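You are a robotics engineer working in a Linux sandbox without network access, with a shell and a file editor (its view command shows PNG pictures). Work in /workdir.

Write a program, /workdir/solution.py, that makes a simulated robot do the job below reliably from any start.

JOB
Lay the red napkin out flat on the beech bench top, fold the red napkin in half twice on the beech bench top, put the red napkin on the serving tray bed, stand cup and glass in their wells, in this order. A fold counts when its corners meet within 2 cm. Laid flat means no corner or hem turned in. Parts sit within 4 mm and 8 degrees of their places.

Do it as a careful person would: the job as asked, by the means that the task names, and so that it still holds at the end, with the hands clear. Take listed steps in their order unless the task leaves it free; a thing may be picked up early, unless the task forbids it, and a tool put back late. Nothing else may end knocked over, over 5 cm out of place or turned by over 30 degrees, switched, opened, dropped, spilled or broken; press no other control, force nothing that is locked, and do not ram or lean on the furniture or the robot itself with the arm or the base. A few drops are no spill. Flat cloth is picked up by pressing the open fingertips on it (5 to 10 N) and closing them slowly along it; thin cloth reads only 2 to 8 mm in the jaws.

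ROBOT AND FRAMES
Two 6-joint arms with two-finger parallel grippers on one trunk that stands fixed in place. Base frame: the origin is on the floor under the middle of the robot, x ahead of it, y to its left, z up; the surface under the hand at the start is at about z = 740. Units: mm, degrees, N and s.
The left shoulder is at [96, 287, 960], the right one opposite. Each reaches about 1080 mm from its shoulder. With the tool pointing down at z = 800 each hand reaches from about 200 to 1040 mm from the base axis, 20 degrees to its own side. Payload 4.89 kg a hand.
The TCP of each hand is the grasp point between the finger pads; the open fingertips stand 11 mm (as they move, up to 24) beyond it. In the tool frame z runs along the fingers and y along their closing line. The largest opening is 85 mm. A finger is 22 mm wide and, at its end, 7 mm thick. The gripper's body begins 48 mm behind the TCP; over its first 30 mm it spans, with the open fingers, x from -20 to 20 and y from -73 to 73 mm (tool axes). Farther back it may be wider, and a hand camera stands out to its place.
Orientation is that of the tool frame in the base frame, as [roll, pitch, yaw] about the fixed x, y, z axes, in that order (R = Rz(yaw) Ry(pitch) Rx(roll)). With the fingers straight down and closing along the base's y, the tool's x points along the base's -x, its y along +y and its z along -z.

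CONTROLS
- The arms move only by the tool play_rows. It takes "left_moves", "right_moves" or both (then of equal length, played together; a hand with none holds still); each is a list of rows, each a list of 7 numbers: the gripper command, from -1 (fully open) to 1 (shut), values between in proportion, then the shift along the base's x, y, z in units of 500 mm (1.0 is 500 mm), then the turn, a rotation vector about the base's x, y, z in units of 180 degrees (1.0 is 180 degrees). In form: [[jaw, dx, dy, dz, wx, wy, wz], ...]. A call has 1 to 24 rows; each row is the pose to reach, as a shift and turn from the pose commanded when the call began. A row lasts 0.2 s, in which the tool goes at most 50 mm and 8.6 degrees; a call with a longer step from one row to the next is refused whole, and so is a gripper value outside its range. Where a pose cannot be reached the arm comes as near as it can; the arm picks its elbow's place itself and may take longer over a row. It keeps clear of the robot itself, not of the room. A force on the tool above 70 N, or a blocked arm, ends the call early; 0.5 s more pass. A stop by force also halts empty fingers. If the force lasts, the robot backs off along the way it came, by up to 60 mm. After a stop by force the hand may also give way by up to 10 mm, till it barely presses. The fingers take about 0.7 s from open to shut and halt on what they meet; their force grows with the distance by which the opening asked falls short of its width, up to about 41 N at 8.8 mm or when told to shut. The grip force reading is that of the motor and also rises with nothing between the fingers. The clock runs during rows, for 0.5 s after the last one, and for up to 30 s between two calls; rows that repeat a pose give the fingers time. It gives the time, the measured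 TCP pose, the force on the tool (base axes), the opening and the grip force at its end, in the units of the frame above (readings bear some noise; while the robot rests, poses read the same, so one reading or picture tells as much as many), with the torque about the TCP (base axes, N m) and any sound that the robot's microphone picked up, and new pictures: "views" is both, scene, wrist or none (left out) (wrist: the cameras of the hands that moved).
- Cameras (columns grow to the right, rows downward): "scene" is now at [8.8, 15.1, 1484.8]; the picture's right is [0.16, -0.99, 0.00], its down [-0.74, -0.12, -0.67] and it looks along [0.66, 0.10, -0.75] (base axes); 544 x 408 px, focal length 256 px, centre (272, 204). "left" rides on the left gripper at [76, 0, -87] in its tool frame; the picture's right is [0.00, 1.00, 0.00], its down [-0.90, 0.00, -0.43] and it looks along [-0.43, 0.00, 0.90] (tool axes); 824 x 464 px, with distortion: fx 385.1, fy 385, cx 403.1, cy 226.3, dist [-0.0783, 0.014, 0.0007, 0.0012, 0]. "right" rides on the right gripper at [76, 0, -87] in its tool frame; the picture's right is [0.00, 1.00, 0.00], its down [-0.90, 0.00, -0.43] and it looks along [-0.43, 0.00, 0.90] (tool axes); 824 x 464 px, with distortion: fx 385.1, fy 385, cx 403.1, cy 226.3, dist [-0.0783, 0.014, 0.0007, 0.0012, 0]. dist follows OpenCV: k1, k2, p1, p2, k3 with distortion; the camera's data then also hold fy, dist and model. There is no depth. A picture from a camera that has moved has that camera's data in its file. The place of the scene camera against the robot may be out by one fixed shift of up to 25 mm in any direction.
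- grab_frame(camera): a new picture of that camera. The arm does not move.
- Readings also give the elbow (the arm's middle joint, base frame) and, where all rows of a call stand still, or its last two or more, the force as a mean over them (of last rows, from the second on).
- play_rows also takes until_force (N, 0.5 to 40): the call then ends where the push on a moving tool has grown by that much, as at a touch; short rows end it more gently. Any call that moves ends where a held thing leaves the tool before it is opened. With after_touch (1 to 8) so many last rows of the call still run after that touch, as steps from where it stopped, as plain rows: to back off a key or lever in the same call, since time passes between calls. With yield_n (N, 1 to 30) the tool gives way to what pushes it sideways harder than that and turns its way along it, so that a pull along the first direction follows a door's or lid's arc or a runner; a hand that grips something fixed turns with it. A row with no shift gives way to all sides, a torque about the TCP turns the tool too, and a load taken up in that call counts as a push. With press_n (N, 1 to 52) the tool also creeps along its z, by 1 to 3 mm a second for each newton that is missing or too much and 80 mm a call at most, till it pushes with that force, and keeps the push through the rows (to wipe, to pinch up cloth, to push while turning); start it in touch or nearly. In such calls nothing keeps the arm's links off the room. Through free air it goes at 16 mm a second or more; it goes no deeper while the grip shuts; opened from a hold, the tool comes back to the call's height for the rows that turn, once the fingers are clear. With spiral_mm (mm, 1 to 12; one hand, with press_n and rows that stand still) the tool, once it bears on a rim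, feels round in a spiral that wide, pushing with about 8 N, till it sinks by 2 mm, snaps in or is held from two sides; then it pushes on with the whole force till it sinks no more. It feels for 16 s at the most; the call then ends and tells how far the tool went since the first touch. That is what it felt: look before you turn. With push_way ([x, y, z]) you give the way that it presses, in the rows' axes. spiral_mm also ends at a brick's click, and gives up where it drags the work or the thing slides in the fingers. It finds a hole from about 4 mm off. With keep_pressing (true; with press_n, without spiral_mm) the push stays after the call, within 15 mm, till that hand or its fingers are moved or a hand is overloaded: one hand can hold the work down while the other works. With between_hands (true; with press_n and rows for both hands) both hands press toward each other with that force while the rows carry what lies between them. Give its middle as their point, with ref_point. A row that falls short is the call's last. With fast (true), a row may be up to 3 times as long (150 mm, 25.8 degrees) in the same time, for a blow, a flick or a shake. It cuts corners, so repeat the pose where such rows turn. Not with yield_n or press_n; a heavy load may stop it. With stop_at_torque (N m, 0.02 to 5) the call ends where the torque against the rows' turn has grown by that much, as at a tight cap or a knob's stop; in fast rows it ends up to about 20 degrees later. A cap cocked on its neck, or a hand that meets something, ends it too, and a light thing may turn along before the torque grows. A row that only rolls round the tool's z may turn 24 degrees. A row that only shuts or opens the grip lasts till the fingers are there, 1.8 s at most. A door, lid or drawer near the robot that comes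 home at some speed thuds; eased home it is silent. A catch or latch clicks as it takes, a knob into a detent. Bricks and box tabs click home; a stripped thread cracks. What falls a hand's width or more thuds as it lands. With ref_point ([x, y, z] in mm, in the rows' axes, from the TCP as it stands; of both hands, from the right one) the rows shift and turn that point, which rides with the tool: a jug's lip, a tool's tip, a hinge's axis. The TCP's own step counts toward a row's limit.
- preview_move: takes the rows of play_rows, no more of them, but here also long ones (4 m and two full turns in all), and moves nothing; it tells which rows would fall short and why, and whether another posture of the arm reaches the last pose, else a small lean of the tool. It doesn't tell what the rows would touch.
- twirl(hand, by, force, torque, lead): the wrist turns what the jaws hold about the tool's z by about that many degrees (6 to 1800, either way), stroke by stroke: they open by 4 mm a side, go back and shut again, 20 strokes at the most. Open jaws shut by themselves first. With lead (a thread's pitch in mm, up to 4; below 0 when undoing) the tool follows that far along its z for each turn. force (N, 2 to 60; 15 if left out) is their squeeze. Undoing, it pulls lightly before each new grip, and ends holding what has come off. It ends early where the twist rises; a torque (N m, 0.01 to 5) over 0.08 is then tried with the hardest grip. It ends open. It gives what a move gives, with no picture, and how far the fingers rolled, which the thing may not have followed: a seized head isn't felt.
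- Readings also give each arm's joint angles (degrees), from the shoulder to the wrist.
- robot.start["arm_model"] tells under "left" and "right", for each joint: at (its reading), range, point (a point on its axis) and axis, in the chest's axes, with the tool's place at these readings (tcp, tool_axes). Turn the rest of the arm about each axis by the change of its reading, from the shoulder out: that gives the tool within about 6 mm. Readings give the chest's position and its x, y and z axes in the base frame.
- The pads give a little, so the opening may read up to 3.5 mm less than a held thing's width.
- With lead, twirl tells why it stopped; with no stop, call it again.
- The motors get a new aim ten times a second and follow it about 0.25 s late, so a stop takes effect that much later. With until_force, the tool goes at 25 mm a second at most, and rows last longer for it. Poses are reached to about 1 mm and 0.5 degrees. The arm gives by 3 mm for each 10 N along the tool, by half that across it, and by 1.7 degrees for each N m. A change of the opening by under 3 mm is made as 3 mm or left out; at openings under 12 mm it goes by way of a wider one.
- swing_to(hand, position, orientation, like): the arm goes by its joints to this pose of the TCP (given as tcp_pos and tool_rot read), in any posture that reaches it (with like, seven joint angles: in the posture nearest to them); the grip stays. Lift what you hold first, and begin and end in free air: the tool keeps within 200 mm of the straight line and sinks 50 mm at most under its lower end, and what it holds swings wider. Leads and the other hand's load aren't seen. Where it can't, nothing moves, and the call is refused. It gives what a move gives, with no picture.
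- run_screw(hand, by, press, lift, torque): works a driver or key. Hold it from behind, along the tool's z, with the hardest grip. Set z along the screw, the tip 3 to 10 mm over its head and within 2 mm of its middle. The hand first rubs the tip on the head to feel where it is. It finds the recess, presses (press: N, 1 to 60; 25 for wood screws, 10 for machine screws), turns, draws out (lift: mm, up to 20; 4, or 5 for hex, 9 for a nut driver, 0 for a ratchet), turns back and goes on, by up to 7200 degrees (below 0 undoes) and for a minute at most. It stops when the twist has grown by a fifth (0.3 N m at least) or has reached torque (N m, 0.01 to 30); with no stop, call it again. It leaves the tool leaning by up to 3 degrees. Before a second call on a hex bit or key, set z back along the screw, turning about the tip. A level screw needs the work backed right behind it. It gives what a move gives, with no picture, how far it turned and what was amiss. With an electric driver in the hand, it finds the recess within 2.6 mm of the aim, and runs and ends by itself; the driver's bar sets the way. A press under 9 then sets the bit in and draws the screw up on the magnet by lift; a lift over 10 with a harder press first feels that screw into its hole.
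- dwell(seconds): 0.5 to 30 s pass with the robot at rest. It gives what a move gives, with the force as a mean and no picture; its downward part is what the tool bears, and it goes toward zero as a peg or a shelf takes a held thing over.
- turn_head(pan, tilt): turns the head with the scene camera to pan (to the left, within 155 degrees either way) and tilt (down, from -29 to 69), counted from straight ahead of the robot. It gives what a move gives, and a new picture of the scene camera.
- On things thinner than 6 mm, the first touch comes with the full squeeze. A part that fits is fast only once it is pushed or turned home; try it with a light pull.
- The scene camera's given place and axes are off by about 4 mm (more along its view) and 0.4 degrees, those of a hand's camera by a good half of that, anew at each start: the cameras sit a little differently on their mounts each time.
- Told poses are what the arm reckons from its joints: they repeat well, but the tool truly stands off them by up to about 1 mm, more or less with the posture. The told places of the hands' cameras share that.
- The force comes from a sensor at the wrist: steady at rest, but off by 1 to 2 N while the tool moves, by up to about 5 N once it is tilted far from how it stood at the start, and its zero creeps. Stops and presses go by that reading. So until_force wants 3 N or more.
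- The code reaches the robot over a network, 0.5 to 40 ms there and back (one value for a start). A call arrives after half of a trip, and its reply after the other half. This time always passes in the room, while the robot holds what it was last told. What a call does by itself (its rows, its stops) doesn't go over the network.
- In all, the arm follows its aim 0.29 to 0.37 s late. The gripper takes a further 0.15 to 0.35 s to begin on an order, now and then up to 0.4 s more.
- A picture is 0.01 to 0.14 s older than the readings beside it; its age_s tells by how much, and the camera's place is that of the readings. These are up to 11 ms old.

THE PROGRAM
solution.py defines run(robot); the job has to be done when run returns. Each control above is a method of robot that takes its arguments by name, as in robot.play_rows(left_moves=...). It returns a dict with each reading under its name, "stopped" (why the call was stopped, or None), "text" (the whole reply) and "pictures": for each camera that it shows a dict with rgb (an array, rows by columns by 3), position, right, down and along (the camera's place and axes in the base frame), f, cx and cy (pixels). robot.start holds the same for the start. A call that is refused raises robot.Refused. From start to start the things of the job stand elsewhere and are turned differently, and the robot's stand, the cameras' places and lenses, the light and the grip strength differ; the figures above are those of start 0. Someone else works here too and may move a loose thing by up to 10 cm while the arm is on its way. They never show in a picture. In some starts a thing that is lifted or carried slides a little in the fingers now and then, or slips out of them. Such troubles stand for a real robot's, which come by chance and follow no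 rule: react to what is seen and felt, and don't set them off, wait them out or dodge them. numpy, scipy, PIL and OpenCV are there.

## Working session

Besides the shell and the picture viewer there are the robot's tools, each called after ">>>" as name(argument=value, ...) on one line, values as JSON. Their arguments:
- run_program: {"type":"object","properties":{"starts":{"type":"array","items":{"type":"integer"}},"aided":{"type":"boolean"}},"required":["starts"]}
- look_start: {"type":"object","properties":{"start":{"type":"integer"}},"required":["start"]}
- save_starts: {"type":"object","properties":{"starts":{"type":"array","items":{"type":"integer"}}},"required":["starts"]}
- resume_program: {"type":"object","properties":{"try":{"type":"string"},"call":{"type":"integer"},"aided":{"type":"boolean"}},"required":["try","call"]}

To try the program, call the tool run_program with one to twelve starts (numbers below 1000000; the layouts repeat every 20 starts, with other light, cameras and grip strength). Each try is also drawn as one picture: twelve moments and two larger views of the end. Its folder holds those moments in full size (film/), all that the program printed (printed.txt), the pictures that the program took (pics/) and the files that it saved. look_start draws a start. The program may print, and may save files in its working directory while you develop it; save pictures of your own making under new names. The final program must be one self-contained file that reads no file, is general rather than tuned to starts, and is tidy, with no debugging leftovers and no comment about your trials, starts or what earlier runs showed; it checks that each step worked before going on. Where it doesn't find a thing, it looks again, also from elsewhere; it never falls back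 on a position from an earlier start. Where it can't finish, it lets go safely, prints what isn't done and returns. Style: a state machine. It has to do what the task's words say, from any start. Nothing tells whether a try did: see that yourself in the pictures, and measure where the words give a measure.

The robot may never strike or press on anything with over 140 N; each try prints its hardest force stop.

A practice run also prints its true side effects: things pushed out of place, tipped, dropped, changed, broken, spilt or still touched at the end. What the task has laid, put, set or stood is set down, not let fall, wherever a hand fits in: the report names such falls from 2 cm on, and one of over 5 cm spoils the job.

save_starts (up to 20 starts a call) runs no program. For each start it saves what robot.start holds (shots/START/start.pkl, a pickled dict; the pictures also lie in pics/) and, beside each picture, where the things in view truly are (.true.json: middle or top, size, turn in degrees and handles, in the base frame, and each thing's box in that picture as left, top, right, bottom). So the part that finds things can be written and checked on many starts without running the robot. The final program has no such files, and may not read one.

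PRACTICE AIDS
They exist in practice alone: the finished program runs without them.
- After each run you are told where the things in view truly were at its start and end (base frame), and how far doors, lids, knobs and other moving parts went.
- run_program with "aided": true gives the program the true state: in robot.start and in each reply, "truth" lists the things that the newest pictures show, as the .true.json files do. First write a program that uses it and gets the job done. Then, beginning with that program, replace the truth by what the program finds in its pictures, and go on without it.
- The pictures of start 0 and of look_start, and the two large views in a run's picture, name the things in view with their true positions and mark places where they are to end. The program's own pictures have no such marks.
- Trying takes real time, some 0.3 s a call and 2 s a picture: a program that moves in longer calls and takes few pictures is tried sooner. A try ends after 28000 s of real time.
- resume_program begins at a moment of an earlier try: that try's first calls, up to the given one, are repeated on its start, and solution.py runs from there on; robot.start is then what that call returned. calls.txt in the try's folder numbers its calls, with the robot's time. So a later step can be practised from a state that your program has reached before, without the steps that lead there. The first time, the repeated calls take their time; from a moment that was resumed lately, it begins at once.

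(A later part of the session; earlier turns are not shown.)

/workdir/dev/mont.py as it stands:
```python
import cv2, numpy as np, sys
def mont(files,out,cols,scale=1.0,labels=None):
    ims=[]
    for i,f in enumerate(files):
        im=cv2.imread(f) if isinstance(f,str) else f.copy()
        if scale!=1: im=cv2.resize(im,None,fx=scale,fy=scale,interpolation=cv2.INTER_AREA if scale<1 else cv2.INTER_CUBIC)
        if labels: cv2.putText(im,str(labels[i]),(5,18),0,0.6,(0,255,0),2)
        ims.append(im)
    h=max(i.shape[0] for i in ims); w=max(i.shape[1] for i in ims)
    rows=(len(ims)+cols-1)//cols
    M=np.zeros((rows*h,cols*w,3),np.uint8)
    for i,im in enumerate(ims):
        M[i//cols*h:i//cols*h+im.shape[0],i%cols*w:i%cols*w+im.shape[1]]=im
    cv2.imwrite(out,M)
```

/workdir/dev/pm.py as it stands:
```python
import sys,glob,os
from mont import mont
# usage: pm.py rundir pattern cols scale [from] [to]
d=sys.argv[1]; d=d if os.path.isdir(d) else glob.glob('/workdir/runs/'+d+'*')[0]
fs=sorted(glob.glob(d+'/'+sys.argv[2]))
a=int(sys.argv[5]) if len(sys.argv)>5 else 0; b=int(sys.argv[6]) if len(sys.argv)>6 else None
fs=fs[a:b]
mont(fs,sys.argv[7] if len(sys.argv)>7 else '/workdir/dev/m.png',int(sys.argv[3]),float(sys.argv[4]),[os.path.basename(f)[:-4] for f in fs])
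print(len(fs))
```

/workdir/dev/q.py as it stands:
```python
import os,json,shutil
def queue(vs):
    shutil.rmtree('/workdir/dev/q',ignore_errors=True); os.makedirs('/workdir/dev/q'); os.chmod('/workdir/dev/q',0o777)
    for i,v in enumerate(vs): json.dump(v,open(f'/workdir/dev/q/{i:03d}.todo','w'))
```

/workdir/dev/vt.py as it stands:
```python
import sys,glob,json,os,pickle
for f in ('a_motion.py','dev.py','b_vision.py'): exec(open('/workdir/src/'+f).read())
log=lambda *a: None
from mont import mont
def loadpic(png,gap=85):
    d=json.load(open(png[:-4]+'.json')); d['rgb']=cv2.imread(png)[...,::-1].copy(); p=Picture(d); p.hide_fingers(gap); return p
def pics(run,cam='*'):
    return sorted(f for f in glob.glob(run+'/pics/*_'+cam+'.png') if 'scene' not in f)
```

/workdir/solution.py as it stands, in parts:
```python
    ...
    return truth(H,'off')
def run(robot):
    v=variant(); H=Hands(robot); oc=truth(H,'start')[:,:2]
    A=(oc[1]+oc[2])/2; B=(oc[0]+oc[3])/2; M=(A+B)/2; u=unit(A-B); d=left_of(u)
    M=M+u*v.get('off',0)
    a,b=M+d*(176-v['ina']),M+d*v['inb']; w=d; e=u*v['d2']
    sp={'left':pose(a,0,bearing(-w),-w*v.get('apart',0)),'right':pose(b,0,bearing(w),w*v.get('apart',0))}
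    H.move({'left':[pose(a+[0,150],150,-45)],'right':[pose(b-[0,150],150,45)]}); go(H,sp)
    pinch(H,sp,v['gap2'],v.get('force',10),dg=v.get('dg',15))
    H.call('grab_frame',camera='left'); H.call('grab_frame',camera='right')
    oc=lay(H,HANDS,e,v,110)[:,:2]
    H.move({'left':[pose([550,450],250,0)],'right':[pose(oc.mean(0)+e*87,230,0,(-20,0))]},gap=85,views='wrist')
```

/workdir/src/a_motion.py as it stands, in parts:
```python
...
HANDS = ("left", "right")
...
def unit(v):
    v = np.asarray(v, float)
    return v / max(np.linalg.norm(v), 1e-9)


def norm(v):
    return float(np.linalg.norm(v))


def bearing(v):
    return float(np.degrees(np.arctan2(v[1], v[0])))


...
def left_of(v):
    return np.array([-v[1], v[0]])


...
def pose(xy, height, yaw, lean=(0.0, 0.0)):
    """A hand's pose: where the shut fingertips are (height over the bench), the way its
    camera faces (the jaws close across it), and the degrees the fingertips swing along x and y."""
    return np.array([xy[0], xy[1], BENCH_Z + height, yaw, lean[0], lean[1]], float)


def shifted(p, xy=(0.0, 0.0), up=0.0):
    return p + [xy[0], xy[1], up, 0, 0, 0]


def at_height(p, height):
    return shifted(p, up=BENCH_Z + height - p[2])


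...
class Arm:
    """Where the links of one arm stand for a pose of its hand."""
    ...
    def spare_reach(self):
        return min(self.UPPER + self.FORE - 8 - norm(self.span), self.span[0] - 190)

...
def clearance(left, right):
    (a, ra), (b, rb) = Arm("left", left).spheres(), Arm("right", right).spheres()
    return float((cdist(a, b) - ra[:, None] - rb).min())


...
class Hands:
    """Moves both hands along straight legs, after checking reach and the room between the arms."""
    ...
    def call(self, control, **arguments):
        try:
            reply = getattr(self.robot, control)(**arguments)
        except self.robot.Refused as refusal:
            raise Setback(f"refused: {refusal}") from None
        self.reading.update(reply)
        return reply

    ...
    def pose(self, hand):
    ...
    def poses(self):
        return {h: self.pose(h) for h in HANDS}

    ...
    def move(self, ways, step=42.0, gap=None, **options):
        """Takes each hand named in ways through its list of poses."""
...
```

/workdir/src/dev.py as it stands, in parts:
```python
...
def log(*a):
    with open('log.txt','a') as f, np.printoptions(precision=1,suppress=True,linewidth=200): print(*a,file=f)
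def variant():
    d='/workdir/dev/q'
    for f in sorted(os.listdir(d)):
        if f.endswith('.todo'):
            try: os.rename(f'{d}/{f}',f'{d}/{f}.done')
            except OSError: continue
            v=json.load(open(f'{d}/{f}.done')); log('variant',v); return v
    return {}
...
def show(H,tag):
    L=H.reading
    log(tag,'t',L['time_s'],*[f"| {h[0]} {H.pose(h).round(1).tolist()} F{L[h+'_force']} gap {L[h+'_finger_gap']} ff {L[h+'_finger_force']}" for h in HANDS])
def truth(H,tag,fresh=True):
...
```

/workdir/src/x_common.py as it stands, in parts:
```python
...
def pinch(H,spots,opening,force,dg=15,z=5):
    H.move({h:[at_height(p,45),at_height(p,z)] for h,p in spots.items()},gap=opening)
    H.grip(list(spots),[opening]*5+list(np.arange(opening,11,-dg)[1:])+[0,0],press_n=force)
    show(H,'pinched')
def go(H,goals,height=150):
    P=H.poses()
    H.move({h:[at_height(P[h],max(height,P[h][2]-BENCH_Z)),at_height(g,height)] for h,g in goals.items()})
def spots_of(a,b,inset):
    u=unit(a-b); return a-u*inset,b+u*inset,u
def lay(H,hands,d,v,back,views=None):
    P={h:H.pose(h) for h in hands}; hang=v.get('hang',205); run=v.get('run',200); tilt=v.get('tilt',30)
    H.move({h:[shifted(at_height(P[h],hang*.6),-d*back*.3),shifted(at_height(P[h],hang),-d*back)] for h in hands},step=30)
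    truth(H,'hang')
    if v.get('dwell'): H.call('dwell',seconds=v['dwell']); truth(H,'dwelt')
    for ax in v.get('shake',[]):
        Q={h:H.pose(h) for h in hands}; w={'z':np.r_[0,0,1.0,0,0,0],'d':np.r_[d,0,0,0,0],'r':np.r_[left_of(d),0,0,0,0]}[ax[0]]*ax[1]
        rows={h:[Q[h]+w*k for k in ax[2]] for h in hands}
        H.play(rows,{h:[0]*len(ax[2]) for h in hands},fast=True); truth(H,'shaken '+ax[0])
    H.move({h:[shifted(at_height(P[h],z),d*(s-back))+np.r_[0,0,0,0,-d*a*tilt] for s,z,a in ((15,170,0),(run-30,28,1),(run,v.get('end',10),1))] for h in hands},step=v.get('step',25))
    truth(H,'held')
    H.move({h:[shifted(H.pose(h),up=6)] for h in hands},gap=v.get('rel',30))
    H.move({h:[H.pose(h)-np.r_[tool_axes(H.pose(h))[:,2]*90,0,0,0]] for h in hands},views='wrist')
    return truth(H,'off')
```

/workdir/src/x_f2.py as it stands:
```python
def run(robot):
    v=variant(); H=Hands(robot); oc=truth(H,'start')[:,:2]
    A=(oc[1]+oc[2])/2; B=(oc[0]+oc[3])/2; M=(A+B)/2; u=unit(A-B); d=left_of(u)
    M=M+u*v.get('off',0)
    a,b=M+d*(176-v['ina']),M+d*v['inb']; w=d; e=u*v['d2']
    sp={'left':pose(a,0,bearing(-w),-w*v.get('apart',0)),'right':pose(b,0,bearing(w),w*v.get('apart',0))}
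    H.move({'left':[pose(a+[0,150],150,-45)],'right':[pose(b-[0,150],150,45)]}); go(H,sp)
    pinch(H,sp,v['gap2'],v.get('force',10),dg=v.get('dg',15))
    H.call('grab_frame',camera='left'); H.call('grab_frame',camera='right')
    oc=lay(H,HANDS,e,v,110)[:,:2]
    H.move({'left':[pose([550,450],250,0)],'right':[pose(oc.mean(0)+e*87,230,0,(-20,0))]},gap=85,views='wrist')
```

>>> resume_program(try="017_start9", call=43, aided=true)

```text
start 9: the program ran to its end; ended at 145 s after 15 calls; force stops 0; side effects: none; picture: runs/022_start9/film.png
truly, at the start (base frame, mm): red napkin middle [718.0, -240.0, 748.0], its own corners [[676.0, -117.0, 741.0], [771.0, -291.0, 758.0], [730.0, -193.0, 755.0], [845.0, -234.0, 749.0]], 36% lying open; beech bench top top [730.0, 200.0, 740.0], turned 90.0 degrees; serving tray bed top [629.0, 534.0, 746.0], turned 112.0 degrees; serving tray middle [590.0, 518.0, 747.0], turned 112.0 degrees; orange demitasse cup middle [486.0, -177.0, 767.0], turned 161.0 degrees; small water glass middle [481.0, -285.0, 778.0], turned 95.0 degrees; almond cookie box middle [435.0, -470.0, 759.0], turned -3.0 degrees; shipping label middle [675.0, -525.0, 815.0], turned -90.0 degrees
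truly, at the end (base frame, mm): red napkin middle [645.0, 100.0, 745.0], its own corners [[736.0, 19.0, 749.0], [741.0, 35.0, 747.0], [733.0, 24.0, 751.0], [699.0, 21.0, 754.0]], 27% lying open; beech bench top top [730.0, 200.0, 740.0], turned 90.0 degrees; serving tray bed top [629.0, 534.0, 746.0], turned 112.0 degrees; serving tray middle [590.0, 518.0, 747.0], turned 112.0 degrees; orange demitasse cup middle [486.0, -177.0, 767.0], turned 161.0 degrees; small water glass middle [481.0, -285.0, 778.0], turned 95.0 degrees
```

```bash
cd /workdir/dev; cat ../runs/022_start9/log.txt | cut -c1-250; ls ../runs/022_start9/pics | grep png | tail; python3 pm.py 022 'pics/*[tt].png' 2 0.8 -6
```

```text
variant {'ina': 18, 'inb': 26, 'd2': -1, 'gap2': 44, 'tilt': 25}
T start t 119.0 [[481, 13, 741], [836, 31, 748], [847, 34, 742], [496, 10, 747]] open 0.52 top 759.0 pairs [ 12.9  16.4 366.6]
pinched t 131.9 | l [656.8, 179.3, 741.2, -86.5, 0.3, -0.4] F[0.1, 1.4, 9.8] gap 4.8 ff 4.5 | r [664.4, 49.1, 742.2, 93.4, 0.5, 0.4] F[-1.6, 0.0, 9.9] gap 3.5 ff 6.7
T hang t 134.4 [[774, 19, 773], [795, 38, 776], [792, 25, 786], [770, 18, 791]] open 0.06 top 958.0 pairs [16.7 18.5 35.4]
T held t 137.7 [[736, 19, 750], [740, 35, 748], [733, 24, 751], [699, 21, 754]] open 0.25 top 771.0 pairs [ 5.9 13.4 43.7]
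T off t 140.5 [[736, 19, 749], [741, 35, 747], [733, 24, 751], [699, 21, 754]] open 0.27 top 764.0 pairs [ 6.2 14.2 44.8]
067_scene.png
073_left.png
074_right.png
076_scene.png
078_scene.png
080_left.png
080_right.png
081_scene.png
082_left.png
082_right.png
6
```

View /workdir/dev/m.png

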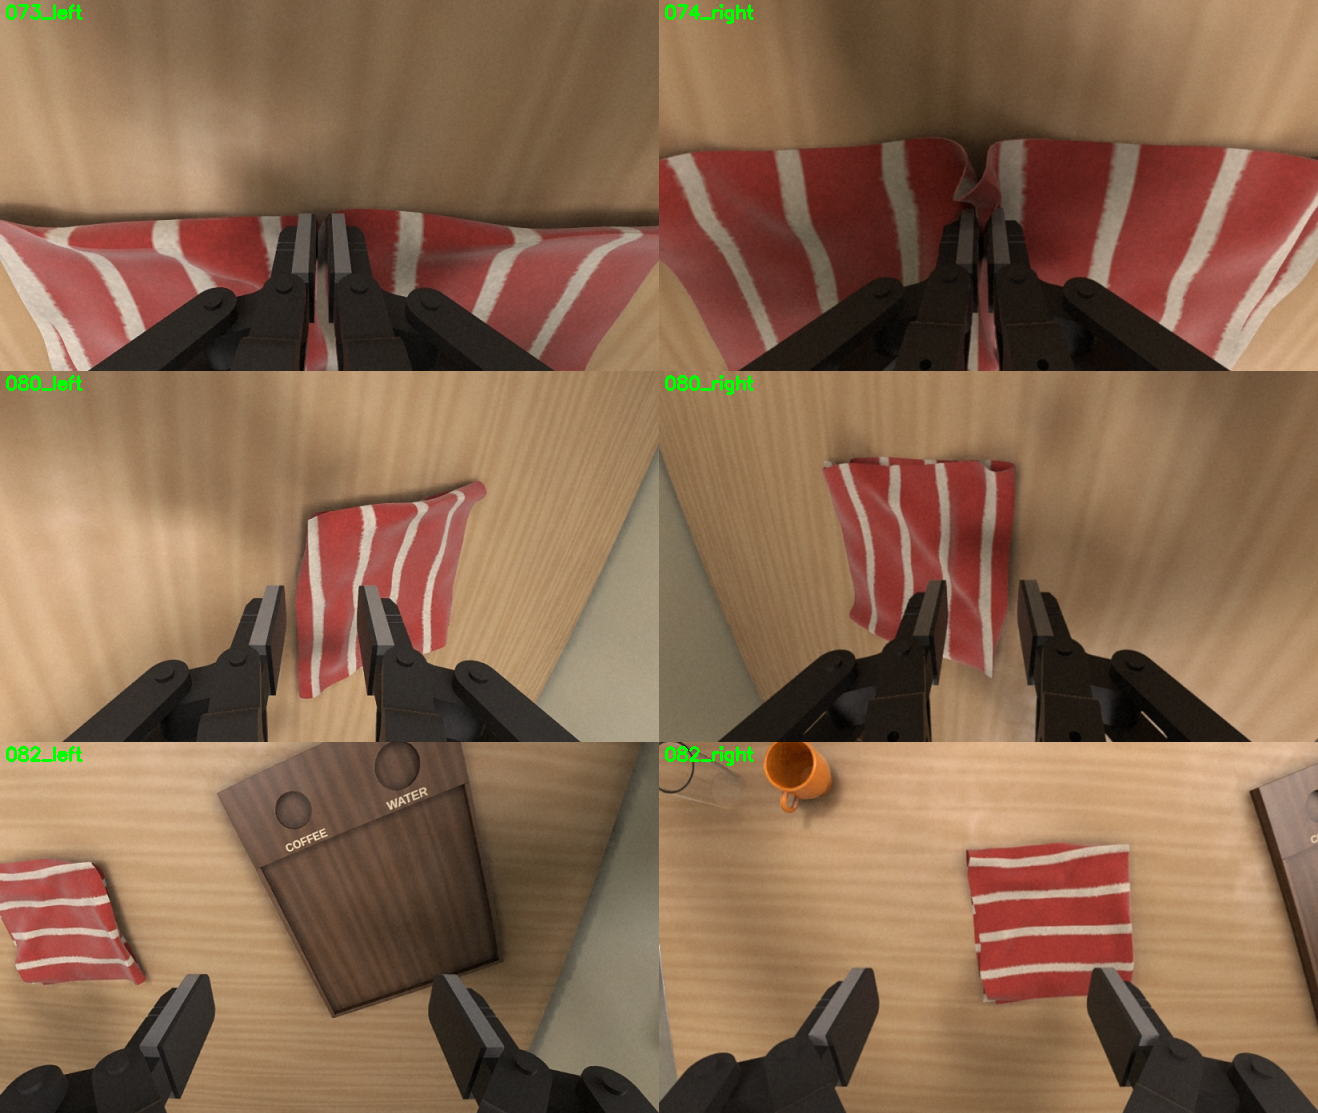

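```bash
cd /workdir/dev; python3 -c "
import cv2,glob
from mont import mont
d='../runs/022_start9/'
a=cv2.imread(d+'pics/082_right.png')[100:350,360:620]; b=cv2.imread(d+'pics/080_right.png')[80:330,190:450]; c=cv2.imread(d+'pics/080_left.png')[120:420,350:620]
print(sorted(glob.glob(d+'film/*')))
mont([a,b,c],'m.png',3,2.2)
"
```

```text
['../runs/022_start9/film/00_116s.png', '../runs/022_start9/film/01_119s.png', '../runs/022_start9/film/02_119s.png', '../runs/022_start9/film/03_132s.png', '../runs/022_start9/film/04_132s.png', '../runs/022_start9/film/05_134s.png', '../runs/022_start9/film/06_134s.png', '../runs/022_start9/film/07_138s.png', '../runs/022_start9/film/08_138s.png', '../runs/022_start9/film/09_141s.png', '../runs/022_start9/film/10_141s.png', '../runs/022_start9/film/11_145s.png']
```

View /workdir/dev/m.png

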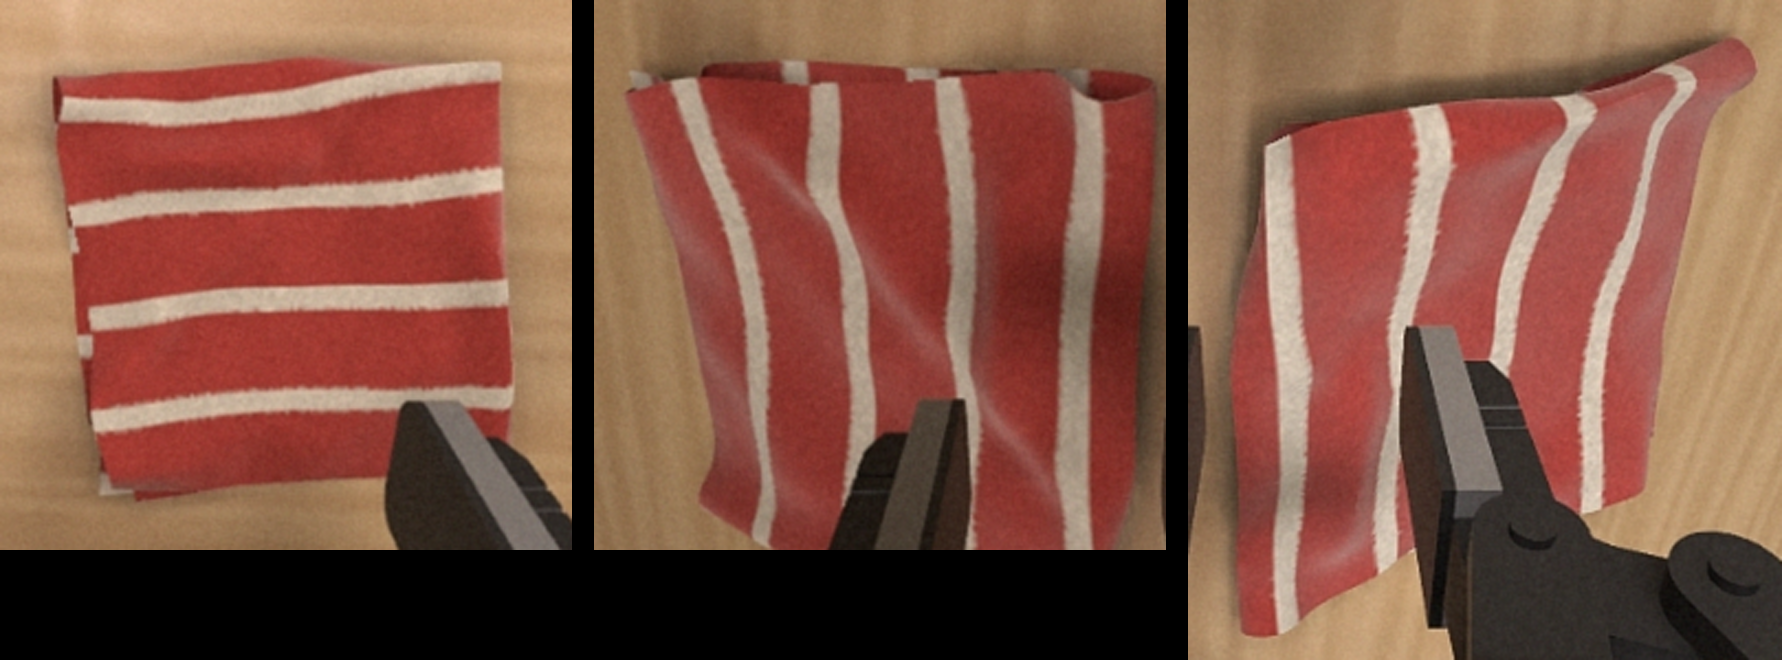

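```bash
cd /workdir/src; python3 - <<'EOF'
s=open('x_common.py').read()
s=s.replace("for s,z,a in ((15,170,0),(run-30,28,1),(run,v.get('end',10),1))]","for s,z,a in v.get('path',((15,170,0),(run-30,28,1),(run,v.get('end',10),1)))]")
open('x_common.py','w').write(s)
s=open('x_f2.py').read()
s=s.replace("lay(H,HANDS,e,v,110)","lay(H,HANDS,e,v,v.get('back',110))")
open('x_f2.py','w').write(s)
EOF
cat a_motion.py dev.py x_common.py x_f2.py > ../solution.py; cd ../dev; python3 -c "
from q import queue
P=[[30,190,0],[170,125,0],[280,28,1],[305,10,1]]
queue([dict(ina=18,inb=26,d2=-1,gap2=44,tilt=25,path=P,back=150),dict(ina=18,inb=26,d2=1,gap2=44,tilt=25,path=P,back=150),dict(ina=18,inb=24,d2=-1,gap2=36,tilt=25,path=P,back=150)])"
```

```text
(no output)
```

>>> resume_program(try="017_start9", call=43, aided=true)

```text
start 9: the program crashed; ended at 132 s after 7 calls; force stops 0; side effects: et napkin is still touched; picture: runs/023_start9/film.png
truly, at the start (base frame, mm): red napkin middle [718.0, -240.0, 748.0], its own corners [[676.0, -117.0, 741.0], [771.0, -291.0, 758.0], [730.0, -193.0, 755.0], [845.0, -234.0, 749.0]], 36% lying open; beech bench top top [730.0, 200.0, 740.0], turned 90.0 degrees; serving tray bed top [629.0, 534.0, 746.0], turned 112.0 degrees; serving tray middle [590.0, 518.0, 747.0], turned 112.0 degrees; orange demitasse cup middle [486.0, -177.0, 767.0], turned 161.0 degrees; small water glass middle [481.0, -285.0, 778.0], turned 95.0 degrees; almond cookie box middle [435.0, -470.0, 759.0], turned -3.0 degrees; shipping label middle [675.0, -525.0, 815.0], turned -90.0 degrees
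truly, at the end (base frame, mm): red napkin middle [664.0, 100.0, 743.0], its own corners [[502.0, 7.0, 741.0], [815.0, 28.0, 750.0], [824.0, 30.0, 744.0], [518.0, 3.0, 746.0]], 46% lying open; beech bench top top [730.0, 200.0, 740.0], turned 90.0 degrees; serving tray middle [590.0, 518.0, 747.0], turned 112.0 degrees; orange demitasse cup middle [486.0, -177.0, 767.0], turned 161.0 degrees; small water glass middle [481.0, -285.0, 778.0], turned 95.0 degrees
Traceback (most recent call last):
  File "solution.py", line 314, in run
    oc=lay(H,HANDS,e,v,v.get('back',110))[:,:2]
       ~~~^^^^^^^^^^^^^^^^^^^^^^^^^^^^^^^
  File "solution.py", line 293, in lay
    H.move({h:[shifted(at_height(P[h],hang*.6),-d*back*.3),shifted(at_height(P[h],hang),-d*back)] for h in hands},step=30)
    ~~~~~~^^^^^^^^^^^^^^^^^^^^^^^^^^^^^^^^^^^^^^^^^^^^^^^^^^^^^^^^^^^^^^^^^^^^^^^^^^^^^^^^^^^^^^^^^^^^^^^^^^^^^^^^^^^^^^^^
  File "solution.py", line 243, in move
    raise Setback("the way is out of reach or too near the other arm")
<run_path>.Setback: the way is out of reach or too near the other arm
```

>>> resume_program(try="017_start9", call=43, aided=true)

```text
start 9: the program crashed; ended at 135 s after 9 calls; force stops 0; side effects: et napkin is still touched; picture: runs/024_start9/film.png
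truly, at the start (base frame, mm): red napkin middle [718.0, -240.0, 748.0], its own corners [[676.0, -117.0, 741.0], [771.0, -291.0, 758.0], [730.0, -193.0, 755.0], [845.0, -234.0, 749.0]], 36% lying open; beech bench top top [730.0, 200.0, 740.0], turned 90.0 degrees; serving tray bed top [629.0, 534.0, 746.0], turned 112.0 degrees; serving tray middle [590.0, 518.0, 747.0], turned 112.0 degrees; orange demitasse cup middle [486.0, -177.0, 767.0], turned 161.0 degrees; small water glass middle [481.0, -285.0, 778.0], turned 95.0 degrees; almond cookie box middle [435.0, -470.0, 759.0], turned -3.0 degrees; shipping label middle [675.0, -525.0, 815.0], turned -90.0 degrees
truly, at the end (base frame, mm): red napkin middle [510.0, 90.0, 865.0], its own corners [[503.0, 4.0, 773.0], [524.0, 23.0, 775.0], [521.0, 11.0, 785.0], [500.0, 2.0, 793.0]], 7% lying open; beech bench top top [730.0, 200.0, 740.0], turned 90.0 degrees; serving tray bed top [629.0, 534.0, 746.0], turned 112.0 degrees; serving tray middle [590.0, 518.0, 747.0], turned 112.0 degrees; orange demitasse cup middle [486.0, -177.0, 767.0], turned 161.0 degrees; small water glass middle [481.0, -285.0, 778.0], turned 95.0 degrees
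Traceback (most recent call last):
  File "solution.py", line 314, in run
    oc=lay(H,HANDS,e,v,v.get('back',110))[:,:2]
       ~~~^^^^^^^^^^^^^^^^^^^^^^^^^^^^^^^
  File "solution.py", line 300, in lay
    H.move({h:[shifted(at_height(P[h],z),d*(s-back))+np.r_[0,0,0,0,-d*a*tilt] for s,z,a in v.get('path',((15,170,0),(run-30,28,1),(run,v.get('end',10),1)))] for h in hands},step=v.get('step',25))
    ~~~~~~^^^^^^^^^^^^^^^^^^^^^^^^^^^^^^^^^^^^^^^^^^^^^^^^^^^^^^^^^^^^^^^^^^^^^^^^^^^^^^^^^^^^^^^^^^^^^^^^^^^^^^^^^^^^^^^^^^^^^^^^^^^^^^^^^^^^^^^^^^^^^^^^^^^^^^^^^^^^^^^^^^^^^^^^^^^^^^^^^^^^^^^^^
  File "solution.py", line 243, in move
    raise Setback("the way is out of reach or too near the other arm")
<run_path>.Setback: the way is out of reach or too near the other arm
```

>>> resume_program(try="017_start9", call=43, aided=true)

```text
start 9: the program crashed; ended at 131 s after 7 calls; force stops 0; side effects: et napkin is still touched; picture: runs/025_start9/film.png
truly, at the start (base frame, mm): red napkin middle [718.0, -240.0, 748.0], its own corners [[676.0, -117.0, 741.0], [771.0, -291.0, 758.0], [730.0, -193.0, 755.0], [845.0, -234.0, 749.0]], 36% lying open; beech bench top top [730.0, 200.0, 740.0], turned 90.0 degrees; serving tray bed top [629.0, 534.0, 746.0], turned 112.0 degrees; serving tray middle [590.0, 518.0, 747.0], turned 112.0 degrees; orange demitasse cup middle [486.0, -177.0, 767.0], turned 161.0 degrees; small water glass middle [481.0, -285.0, 778.0], turned 95.0 degrees; almond cookie box middle [435.0, -470.0, 759.0], turned -3.0 degrees; shipping label middle [675.0, -525.0, 815.0], turned -90.0 degrees
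truly, at the end (base frame, mm): red napkin middle [666.0, 102.0, 743.0], its own corners [[499.0, 6.0, 741.0], [825.0, 34.0, 753.0], [835.0, 37.0, 747.0], [516.0, 1.0, 746.0]], 47% lying open; beech bench top top [730.0, 200.0, 740.0], turned 90.0 degrees; serving tray middle [590.0, 518.0, 747.0], turned 112.0 degrees; orange demitasse cup middle [486.0, -177.0, 767.0], turned 161.0 degrees; small water glass middle [481.0, -285.0, 778.0], turned 95.0 degrees
Traceback (most recent call last):
  File "solution.py", line 314, in run
    oc=lay(H,HANDS,e,v,v.get('back',110))[:,:2]
       ~~~^^^^^^^^^^^^^^^^^^^^^^^^^^^^^^^
  File "solution.py", line 293, in lay
    H.move({h:[shifted(at_height(P[h],hang*.6),-d*back*.3),shifted(at_height(P[h],hang),-d*back)] for h in hands},step=30)
    ~~~~~~^^^^^^^^^^^^^^^^^^^^^^^^^^^^^^^^^^^^^^^^^^^^^^^^^^^^^^^^^^^^^^^^^^^^^^^^^^^^^^^^^^^^^^^^^^^^^^^^^^^^^^^^^^^^^^^^
  File "solution.py", line 243, in move
    raise Setback("the way is out of reach or too near the other arm")
<run_path>.Setback: the way is out of reach or too near the other arm
```

```bash
cd /workdir/dev; for r in 023 024 025; do cat ../runs/${r}_start9/log.txt | grep -v 'T start' | cut -c1-250; done
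```

```text
variant {'ina': 18, 'inb': 26, 'd2': -1, 'gap2': 44, 'tilt': 25, 'path': [[30, 190, 0], [170, 125, 0], [280, 28, 1], [305, 10, 1]], 'back': 150}
pinched t 131.9 | l [657.1, 179.4, 741.2, -86.5, 0.4, -0.5] F[0.9, -0.4, 9.6] gap 2.4 ff 41.7 | r [664.1, 48.5, 742.3, 93.8, 0.5, 0.3] F[-0.4, 1.2, 9.9] gap 2.9 ff 15.4
NOT FREE {'left': array([657.1, 179.4, 741.2, -86.5,   0.4,  -0.5]), 'right': array([664.1,  48.5, 742.3,  93.8,   0.5,   0.3])} {'left': [array([702. , 182.1, 863. , -86.5,   0.4,  -0.5]), array([806.8, 188.3, 945. , -86.5,   0.4,  -0.5])], 'right':
variant {'ina': 18, 'inb': 26, 'd2': 1, 'gap2': 44, 'tilt': 25, 'path': [[30, 190, 0], [170, 125, 0], [280, 28, 1], [305, 10, 1]], 'back': 150}
pinched t 131.9 | l [657.1, 179.5, 741.5, -86.6, 0.3, -0.1] F[0.4, -0.6, 10.3] gap 4.8 ff 4.2 | r [664.2, 48.3, 742.5, 93.5, 0.4, 0.0] F[-2.1, -1.5, 9.9] gap 3.5 ff 10.3
T hang t 134.6 [[503, 4, 773], [523, 23, 775], [521, 11, 785], [499, 2, 793]] open 0.07 top 956.0 pairs [15.7 20.5 36.6]
NOT FREE {'left': array([506. , 171.2, 940.8, -86.5,  -0.1,  -0. ]), 'right': array([514.1,  38.4, 939. ,  93.5,   0.4,   0. ])} {'left': [array([537.3, 172.3, 930. , -86.6,   0.3,  -0.1]), array([677.1, 180.7, 865. , -86.6,   0.3,  -0.1]), array([78
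variant {'ina': 18, 'inb': 24, 'd2': -1, 'gap2': 36, 'tilt': 25, 'path': [[30, 190, 0], [170, 125, 0], [280, 28, 1], [305, 10, 1]], 'back': 150}
pinched t 131.3 | l [656.3, 179.3, 741.3, -86.5, 0.3, -0.1] F[-0.4, -0.4, 10.2] gap 4.8 ff 4.2 | r [664.1, 46.1, 742.2, 93.3, 0.7, 0.3] F[0.1, 1.1, 9.7] gap 1.6 ff 41.7
NOT FREE {'left': array([656.3, 179.3, 741.3, -86.5,   0.3,  -0.1]), 'right': array([664.1,  46.1, 742.2,  93.3,   0.7,   0.3])} {'left': [array([701.2, 181.9, 863. , -86.5,   0.3,  -0.1]), array([806.1, 188.2, 945. , -86.5,   0.3,  -0.1])], 'right':
```

```bash
cd /workdir/dev; cat > t1.py <<'EOF'
from vt import *
for sep in (131,):
  for apart in (0,8,14):
    print('apart',apart)
    for y in (-150,-50,50,150,250):
        row=[]
        for x in (400,500,600,700,800,880):
            l=pose((x,y+sep/2),205,-90,(0,-apart)); r=pose((x,y-sep/2),205,90,(0,apart))
            row.append('%4d/%4d'%(clearance(l,r),min(Arm('left',l).spare_reach(),Arm('right',r).spare_reach())))
        print(y,*row)
EOF
python3 t1.py
```

```text
apart 0
-150   43/  83   43/ 176   43/ 133   43/  61   43/ -15   43/ -80
-50   43/ 146   43/ 228   43/ 194   43/ 116   43/  34   43/ -33
50   43/ 146   43/ 228   43/ 194   43/ 116   43/  34   43/ -33
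150   43/  83   43/ 176   43/ 133   43/  61   43/ -15   43/ -80
250   43/  39   43/ 125   43/  65   43/   0   43/ -73   43/-134
apart 8
-150   75/  64   75/ 161   75/ 160   75/  85   75/   6   75/ -60
-50   75/ 121   75/ 207   75/ 217   75/ 137   75/  53   75/ -16
50   75/ 121   75/ 207   75/ 217   75/ 137   75/  53   75/ -16
150   75/  64   75/ 161   75/ 160   75/  85   75/   6   75/ -60
250   75/  29   75/ 134   75/  95   75/  25   75/ -48   75/-111
apart 14
-150   98/  52   98/ 151   98/ 180   98/ 103   98/  22   98/ -45
-50   98/ 104   98/ 193   98/ 234   98/ 152   98/  66   98/  -4
50   98/ 104   98/ 193   98/ 234   98/ 152   98/  66   98/  -4
150   98/  52   98/ 151   98/ 180   98/ 103   98/  22   98/ -45
250   98/  25   98/ 131   98/ 117   98/  45   98/ -30   98/ -94
```

```bash
cd /workdir/src; python3 - <<'EOF'
s=open('x_common.py').read()
s=s.replace("shifted(at_height(P[h],hang),-d*back)] for","shifted(at_height(P[h],hang),-d*back)+np.r_[0,0,0,0,-d*tilt*v.get('hl',0)]] for")
open('x_common.py','w').write(s)
EOF
cat a_motion.py dev.py x_common.py x_f2.py > ../solution.py; cd ../dev; python3 -c "
from q import queue
P=[[30,190,0.6],[170,125,0.6],[280,28,1],[305,10,1]]
queue([dict(ina=18,inb=26,d2=-1,gap2=44,tilt=25,path=P,back=130,hl=0.6),dict(ina=18,inb=24,d2=-1,gap2=40,tilt=25,path=P,back=130,hl=0.6)])"
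```

```text
(no output)
```

>>> resume_program(try="017_start9", call=43, aided=true)

```text
start 9: the program ran to its end; ended at 146 s after 15 calls; force stops 0; side effects: none; picture: runs/026_start9/film.png
truly, at the start (base frame, mm): red napkin middle [718.0, -240.0, 748.0], its own corners [[676.0, -117.0, 741.0], [771.0, -291.0, 758.0], [730.0, -193.0, 755.0], [845.0, -234.0, 749.0]], 36% lying open; beech bench top top [730.0, 200.0, 740.0], turned 90.0 degrees; serving tray bed top [629.0, 534.0, 746.0], turned 112.0 degrees; serving tray middle [590.0, 518.0, 747.0], turned 112.0 degrees; orange demitasse cup middle [486.0, -177.0, 767.0], turned 161.0 degrees; small water glass middle [481.0, -285.0, 778.0], turned 95.0 degrees; almond cookie box middle [435.0, -470.0, 759.0], turned -3.0 degrees; shipping label middle [675.0, -525.0, 815.0], turned -90.0 degrees
truly, at the end (base frame, mm): red napkin middle [558.0, 92.0, 744.0], its own corners [[653.0, 11.0, 742.0], [655.0, 29.0, 752.0], [641.0, 10.0, 744.0], [631.0, 1.0, 742.0]], 28% lying open; beech bench top top [730.0, 200.0, 740.0], turned 90.0 degrees; serving tray bed top [629.0, 534.0, 746.0], turned 112.0 degrees; serving tray middle [590.0, 518.0, 747.0], turned 112.0 degrees; orange demitasse cup middle [486.0, -177.0, 767.0], turned 161.0 degrees; small water glass middle [481.0, -285.0, 778.0], turned 95.0 degrees
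```

>>> resume_program(try="017_start9", call=43, aided=true)

```text
start 9: the program ran to its end; ended at 146 s after 15 calls; force stops 0; side effects: none; picture: runs/027_start9/film.png
truly, at the start (base frame, mm): red napkin middle [718.0, -240.0, 748.0], its own corners [[676.0, -117.0, 741.0], [771.0, -291.0, 758.0], [730.0, -193.0, 755.0], [845.0, -234.0, 749.0]], 36% lying open; beech bench top top [730.0, 200.0, 740.0], turned 90.0 degrees; serving tray bed top [629.0, 534.0, 746.0], turned 112.0 degrees; serving tray middle [590.0, 518.0, 747.0], turned 112.0 degrees; orange demitasse cup middle [486.0, -177.0, 767.0], turned 161.0 degrees; small water glass middle [481.0, -285.0, 778.0], turned 95.0 degrees; almond cookie box middle [435.0, -470.0, 759.0], turned -3.0 degrees; shipping label middle [675.0, -525.0, 815.0], turned -90.0 degrees
truly, at the end (base frame, mm): red napkin middle [562.0, 96.0, 744.0], its own corners [[654.0, 6.0, 746.0], [654.0, 26.0, 752.0], [663.0, 42.0, 743.0], [635.0, 4.0, 741.0]], 28% lying open; beech bench top top [730.0, 200.0, 740.0], turned 90.0 degrees; serving tray bed top [629.0, 534.0, 746.0], turned 112.0 degrees; serving tray middle [590.0, 518.0, 747.0], turned 112.0 degrees; orange demitasse cup middle [486.0, -177.0, 767.0], turned 161.0 degrees; small water glass middle [481.0, -285.0, 778.0], turned 95.0 degrees
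```

```bash
cd /workdir/dev; for r in 026 027; do cat ../runs/${r}_start9/log.txt | grep -v 'T start' | cut -c1-250; done
```

```text
variant {'ina': 18, 'inb': 26, 'd2': -1, 'gap2': 44, 'tilt': 25, 'path': [[30, 190, 0.6], [170, 125, 0.6], [280, 28, 1], [305, 10, 1]], 'back': 130, 'hl': 0.6}
pinched t 131.9 | l [657.3, 179.1, 741.2, -86.5, 0.2, -0.4] F[0.6, -0.8, 9.9] gap 4.5 ff 4.9 | r [664.1, 49.0, 742.2, 93.8, 0.5, 0.5] F[0.1, 1.4, 9.9] gap 3.5 ff 7.0
T hang t 134.6 [[788, 21, 774], [813, 38, 777], [808, 20, 793], [781, 18, 793]] open 0.06 top 958.0 pairs [20.5 24.6 41. ]
T held t 138.9 [[653, 10, 743], [655, 28, 752], [641, 9, 744], [631, 0, 742]] open 0.26 top 775.0 pairs [12.1 13.6 38.2]
T off t 141.7 [[653, 11, 742], [655, 29, 752], [641, 10, 744], [631, 1, 742]] open 0.28 top 763.0 pairs [12.2 13.6 38.2]
variant {'ina': 18, 'inb': 24, 'd2': -1, 'gap2': 40, 'tilt': 25, 'path': [[30, 190, 0.6], [170, 125, 0.6], [280, 28, 1], [305, 10, 1]], 'back': 130, 'hl': 0.6}
pinched t 131.5 | l [657.0, 179.4, 741.4, -86.5, 0.3, -0.3] F[-0.1, 1.5, 10.0] gap 4.5 ff 8.6 | r [663.9, 46.2, 742.3, 93.4, 0.6, 0.2] F[-2.0, 0.7, 10.1] gap 4.8 ff 11.5
T hang t 134.2 [[793, 14, 775], [813, 34, 778], [807, 56, 770], [790, 19, 790]] open 0.08 top 954.0 pairs [16.1 24.2 45.4]
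T held t 138.5 [[654, 6, 746], [654, 26, 752], [664, 43, 744], [636, 4, 741]] open 0.27 top 768.0 pairs [18.8 20.9 48.1]
T off t 141.3 [[654, 6, 746], [654, 26, 752], [663, 42, 743], [635, 4, 741]] open 0.28 top 761.0 pairs [19.7 20.4 47.2]
```

```bash
cd /workdir/src; python3 - <<'EOF'
s=open('x_common.py').read()
s=s.replace("    if v.get('dwell'):","""    for amount in v.get('stretch',[]):
        Q=H.poses(); w=unit(Q['left'][:2]-Q['right'][:2])
        H.move({'left':[shifted(Q['left'],w*amount/2)],'right':[shifted(Q['right'],-w*amount/2)]},step=2); H.call('dwell',seconds=1.0); show(H,'stretch'); truth(H,'stretched')
    if v.get('stretch'):
        Q=H.poses(); w=unit(Q['left'][:2]-Q['right'][:2]); k=sum(v['stretch'])/2
        P={'left':shifted(P['left'],w*k),'right':shifted(P['right'],-w*k)}
    if v.get('dwell'):""")
open('x_common.py','w').write(s)
open('x_f3.py','w').write('''def run(robot):
    v=variant(); H=Hands(robot); oc=truth(H,'start')[:,:2]
    far,near,u=spots_of((oc[1]+oc[2])/2,(oc[0]+oc[3])/2,14); d=left_of(u)*v['d1']
    H.move({'left':[pose([550,450],250,0)],'right':[pose(oc.mean(0),330,0,(-15,0))]},gap=85,views='wrist')
    sp={'left':pose(far,0,bearing(u)),'right':pose(near,0,bearing(u))}
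    H.move({'right':[pose(near-[0,100],250,0)]}); go(H,sp)
    pinch(H,sp,44,9)
    oc=lay(H,HANDS,d,v,110)[:,:2]
    H.move({'left':[pose([550,450],250,0)],'right':[pose(oc.mean(0)+d*87,280,0,(-20,0))]},gap=85,views='wrist')
''')
EOF
cat a_motion.py dev.py x_common.py x_f3.py > ../solution.py; cd ../dev; python3 -c "
from q import queue
P=[[30,190,0],[130,135,0],[245,28,1],[270,10,1]]
queue([dict(d1=1,tilt=20,path=P,stretch=[5,5,4,3])])"
```

```text
(no output)
```

>>> resume_program(try="006_start9", call=30, aided=true)

```text
start 9: the program crashed; ended at 86 s after 1 calls; force stops 0; side effects: none; picture: runs/028_start9/film.png
truly, at the start (base frame, mm): red napkin middle [718.0, -240.0, 748.0], its own corners [[676.0, -117.0, 741.0], [771.0, -291.0, 758.0], [730.0, -193.0, 755.0], [845.0, -234.0, 749.0]], 36% lying open; beech bench top top [730.0, 200.0, 740.0], turned 90.0 degrees; serving tray bed top [629.0, 534.0, 746.0], turned 112.0 degrees; serving tray middle [590.0, 518.0, 747.0], turned 112.0 degrees; orange demitasse cup middle [486.0, -177.0, 767.0], turned 161.0 degrees; small water glass middle [481.0, -285.0, 778.0], turned 95.0 degrees; almond cookie box middle [435.0, -470.0, 759.0], turned -3.0 degrees; shipping label middle [675.0, -525.0, 815.0], turned -90.0 degrees
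truly, at the end (base frame, mm): red napkin middle [668.0, 87.0, 741.0], its own corners [[473.0, 258.0, 741.0], [814.0, 275.0, 741.0], [844.0, -71.0, 741.0], [507.0, -95.0, 741.0]], 96% lying open; beech bench top top [730.0, 200.0, 740.0], turned 90.0 degrees; serving tray bed top [629.0, 534.0, 746.0], turned 112.0 degrees; serving tray middle [590.0, 518.0, 747.0], turned 112.0 degrees; orange demitasse cup middle [486.0, -177.0, 767.0], turned 161.0 degrees; small water glass middle [481.0, -285.0, 778.0], turned 95.0 degrees
Traceback (most recent call last):
  File "solution.py", line 314, in run
    H.move({'left':[pose([550,450],250,0)],'right':[pose(oc.mean(0),330,0,(-15,0))]},gap=85,views='wrist')
    ~~~~~~^^^^^^^^^^^^^^^^^^^^^^^^^^^^^^^^^^^^^^^^^^^^^^^^^^^^^^^^^^^^^^^^^^^^^^^^^^^^^^^^^^^^^^^^^^^^^^^^
  File "solution.py", line 243, in move
    raise Setback("the way is out of reach or too near the other arm")
<run_path>.Setback: the way is out of reach or too near the other arm
```

```bash
cd /workdir/dev; for r in 028; do cat ../runs/${r}_start9/log.txt | cut -c1-250; done; python3 pm.py 028 'pics/*right.png' 2 0.9 -3
```

```text
variant {'d1': 1, 'tilt': 20, 'path': [[30, 190, 0], [130, 135, 0], [245, 28, 1], [270, 10, 1]], 'stretch': [5, 5, 4, 3]}
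T start t 86.2 [[473, 258, 741], [814, 275, 741], [844, -71, 741], [507, -95, 741]] open 0.96 top 755.0 pairs [337.9 341.4 495.9]
NOT FREE {'left': array([600.4, 449.2, 976.9,  -0.1,  -0.1,   0.1]), 'right': array([ 590.2,   99.3, 1097. ,   -0.2,  -19.8,   -0. ])} {'left': [array([550., 450., 990.,   0.,   0.,   0.])], 'right': [array([ 659.5,   91.8, 1070. ,    0. ,  -15. ,   
1
```

```bash
cd /workdir/src; sed -i "/pose(oc.mean(0),330/d" x_f3.py; sed -i "s/pose(oc.mean(0)+d\*87,280,0,(-20,0))/pose(oc.mean(0)+d*40,260,0,(-10,0))/; s/'left':\[pose(\[550,450\],250,0)\]/'left':[pose([550,520],250,0)]/" x_f3.py
cat a_motion.py dev.py x_common.py x_f3.py > ../solution.py; cd ../dev; python3 -c "
from q import queue
P=[[30,190,0],[130,135,0],[245,28,1],[270,10,1]]
queue([dict(d1=-1,tilt=20,path=P,stretch=[5,5,4,3])])"
```

```text
(no output)
```

>>> resume_program(try="006_start9", call=30, aided=true)

```text
start 9: the program crashed; ended at 119 s after 19 calls; force stops 0; side effects: et napkin is still touched; picture: runs/029_start9/film.png
truly, at the start (base frame, mm): red napkin middle [718.0, -240.0, 748.0], its own corners [[676.0, -117.0, 741.0], [771.0, -291.0, 758.0], [730.0, -193.0, 755.0], [845.0, -234.0, 749.0]], 36% lying open; beech bench top top [730.0, 200.0, 740.0], turned 90.0 degrees; serving tray bed top [629.0, 534.0, 746.0], turned 112.0 degrees; serving tray middle [590.0, 518.0, 747.0], turned 112.0 degrees; orange demitasse cup middle [486.0, -177.0, 767.0], turned 161.0 degrees; small water glass middle [481.0, -285.0, 778.0], turned 95.0 degrees; almond cookie box middle [435.0, -470.0, 759.0], turned -3.0 degrees; shipping label middle [675.0, -525.0, 815.0], turned -90.0 degrees
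truly, at the end (base frame, mm): red napkin middle [659.0, 199.0, 863.0], its own corners [[476.0, 178.0, 781.0], [821.0, 218.0, 775.0], [827.0, 214.0, 784.0], [494.0, 186.0, 775.0]], 7% lying open; beech bench top top [730.0, 200.0, 740.0], turned 90.0 degrees; serving tray bed top [629.0, 534.0, 746.0], turned 112.0 degrees; serving tray middle [590.0, 518.0, 747.0], turned 112.0 degrees; orange demitasse cup middle [486.0, -177.0, 767.0], turned 161.0 degrees; small water glass middle [481.0, -285.0, 778.0], turned 95.0 degrees
Traceback (most recent call last):
  File "solution.py", line 317, in run
    oc=lay(H,HANDS,d,v,110)[:,:2]
       ~~~^^^^^^^^^^^^^^^^^
  File "solution.py", line 306, in lay
    H.move({h:[shifted(at_height(P[h],z),d*(s-back))+np.r_[0,0,0,0,-d*a*tilt] for s,z,a in v.get('path',((15,170,0),(run-30,28,1),(run,v.get('end',10),1)))] for h in hands},step=v.get('step',25))
    ~~~~~~^^^^^^^^^^^^^^^^^^^^^^^^^^^^^^^^^^^^^^^^^^^^^^^^^^^^^^^^^^^^^^^^^^^^^^^^^^^^^^^^^^^^^^^^^^^^^^^^^^^^^^^^^^^^^^^^^^^^^^^^^^^^^^^^^^^^^^^^^^^^^^^^^^^^^^^^^^^^^^^^^^^^^^^^^^^^^^^^^^^^^^^^^
  File "solution.py", line 243, in move
    raise Setback("the way is out of reach or too near the other arm")
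<run_path>.Setback: the way is out of reach or too near the other arm
```

```bash
cd /workdir/dev; for r in 029; do cat ../runs/${r}_start9/log.txt | cut -c1-250; done; python3 pm.py 029 'pics/*right.png' 2 0.9 -3
```

```text
variant {'d1': -1, 'tilt': 20, 'path': [[30, 190, 0], [130, 135, 0], [245, 28, 1], [270, 10, 1]], 'stretch': [5, 5, 4, 3]}
T start t 86.2 [[473, 258, 741], [814, 275, 741], [844, -71, 741], [507, -95, 741]] open 0.96 top 755.0 pairs [337.9 341.4 495.9]
pinched t 104.7 | l [816.4, 99.9, 741.1, 3.9, 0.4, -0.3] F[0.4, -0.6, 8.1] gap 1.6 ff 40.8 | r [504.0, 83.0, 742.1, 3.2, 0.2, 0.2] F[1.0, 1.8, 8.4] gap 3.5 ff 4.5
T hang t 108.0 [[471, 192, 780], [821, 220, 776], [829, 215, 782], [488, 198, 777]] open 0.09 top 954.0 pairs [ 11.2  18.3 358.7]
stretch t 110.6 | l [810.9, 210.1, 939.4, 3.9, 0.1, -0.2] F[-0.2, 0.0, -0.2] gap 1.6 ff 41.7 | r [494.1, 192.1, 940.2, 3.2, 0.1, 0.1] F[0.4, -0.5, 0.0] gap 1.9 ff 42.1
T stretched t 110.6 [[472, 191, 780], [822, 217, 776], [830, 215, 782], [488, 197, 776]] open 0.09 top 954.0 pairs [ 10.2  17.5 358.8]
stretch t 114.1 | l [813.7, 210.9, 939.3, 3.9, 0.1, -0.2] F[-0.5, 0.4, -0.5] gap 1.6 ff 41.6 | r [492.2, 191.4, 940.4, 3.2, 0.1, 0.1] F[0.3, -0.3, 0.2] gap 1.9 ff 41.9
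T stretched t 114.1 [[474, 184, 780], [822, 218, 775], [830, 214, 782], [489, 190, 776]] open 0.08 top 954.0 pairs [ 11.4  16.6 357.3]
stretch t 116.7 | l [815.2, 211.2, 939.5, 3.9, 0.1, -0.2] F[-1.4, 0.1, -0.2] gap 1.6 ff 41.5 | r [490.1, 191.9, 940.4, 3.2, 0.1, 0.1] F[1.1, -0.1, -0.2] gap 1.9 ff 42.5
T stretched t 116.7 [[476, 182, 781], [822, 218, 775], [829, 215, 783], [492, 190, 775]] open 0.08 top 954.0 pairs [ 11.   18.9 354.5]
stretch t 119.2 | l [816.3, 210.6, 939.1, 3.9, -0.1, -0.2] F[-3.2, 0.2, -0.2] gap 1.6 ff 41.9 | r [489.1, 191.3, 940.3, 3.2, 0.2, 0.1] F[3.6, 0.1, 0.3] gap 1.9 ff 41.6
T stretched t 119.2 [[476, 178, 781], [821, 218, 775], [827, 214, 784], [494, 186, 775]] open 0.07 top 954.0 pairs [ 11.5  20.6 352.9]
NOT FREE {'left': array([816.3, 210.6, 939.1,   3.9,  -0.1,  -0.2]), 'right': array([489.1, 191.3, 940.3,   3.2,   0.2,   0.1])} {'left': [array([820. , 180.2, 930. ,   3.9,   0.4,  -0.3]), array([826.1,  80.4, 875. ,   3.9,   0.4,  -0.3]), array([83
1
```

```bash
cd /workdir; python3 - <<'EOF'
import glob,re,numpy as np,ast
seen=set()
for f in sorted(glob.glob('runs/*/log.txt')+glob.glob('runs/*/printed.txt')):
    for l in open(f):
        m=re.search(r'(\[\[[-\d., \[\]]+\]\]).*?open\D*([\d.]+)',l)
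        if not m: continue
        try: oc=np.array(ast.literal_eval(m.group(1)),float)
        except Exception: continue
        if oc.shape!=(4,3) or float(m.group(2))<0.88: continue
        k=tuple((oc[:,:2]//6).ravel())
        if k in seen: continue
        seen.add(k)
        d=lambda i,j: round(float(np.linalg.norm(oc[i]-oc[j])))
        print(f[5:18],l[:14].strip(),m.group(2),'sides',d(0,1),d(1,2),d(2,3),d(3,0),'diag',d(0,2),d(1,3),'z',oc[:,2].tolist(), l[l.find('top'):][:10])
EOF
```

```text
016_start9/lo T start t 86.2 0.96 sides 341 347 338 355 diag 496 481 z [741.0, 741.0, 741.0, 741.0] top 755.0 
```

```bash
cd /workdir; ls runs/006_start9 runs/010_start9 runs/012_start29; head -c 1500 runs/010_start9/printed.txt; echo; head -c 1200 runs/012_start29/printed.txt; grep -l . runs/0{05,06,07,08,09,10,11,13,14,15}*/printed.txt | xargs wc -l
```

```text
runs/006_start9:
calls.txt
film
film.png
log.txt
pics
printed.txt
solution.py

runs/010_start9:
calls.txt
film
film.png
log.txt
pics
printed.txt
solution.py

runs/012_start29:
calls.txt
film
film.png
log.txt
pics
printed.txt
solution.py

0
```

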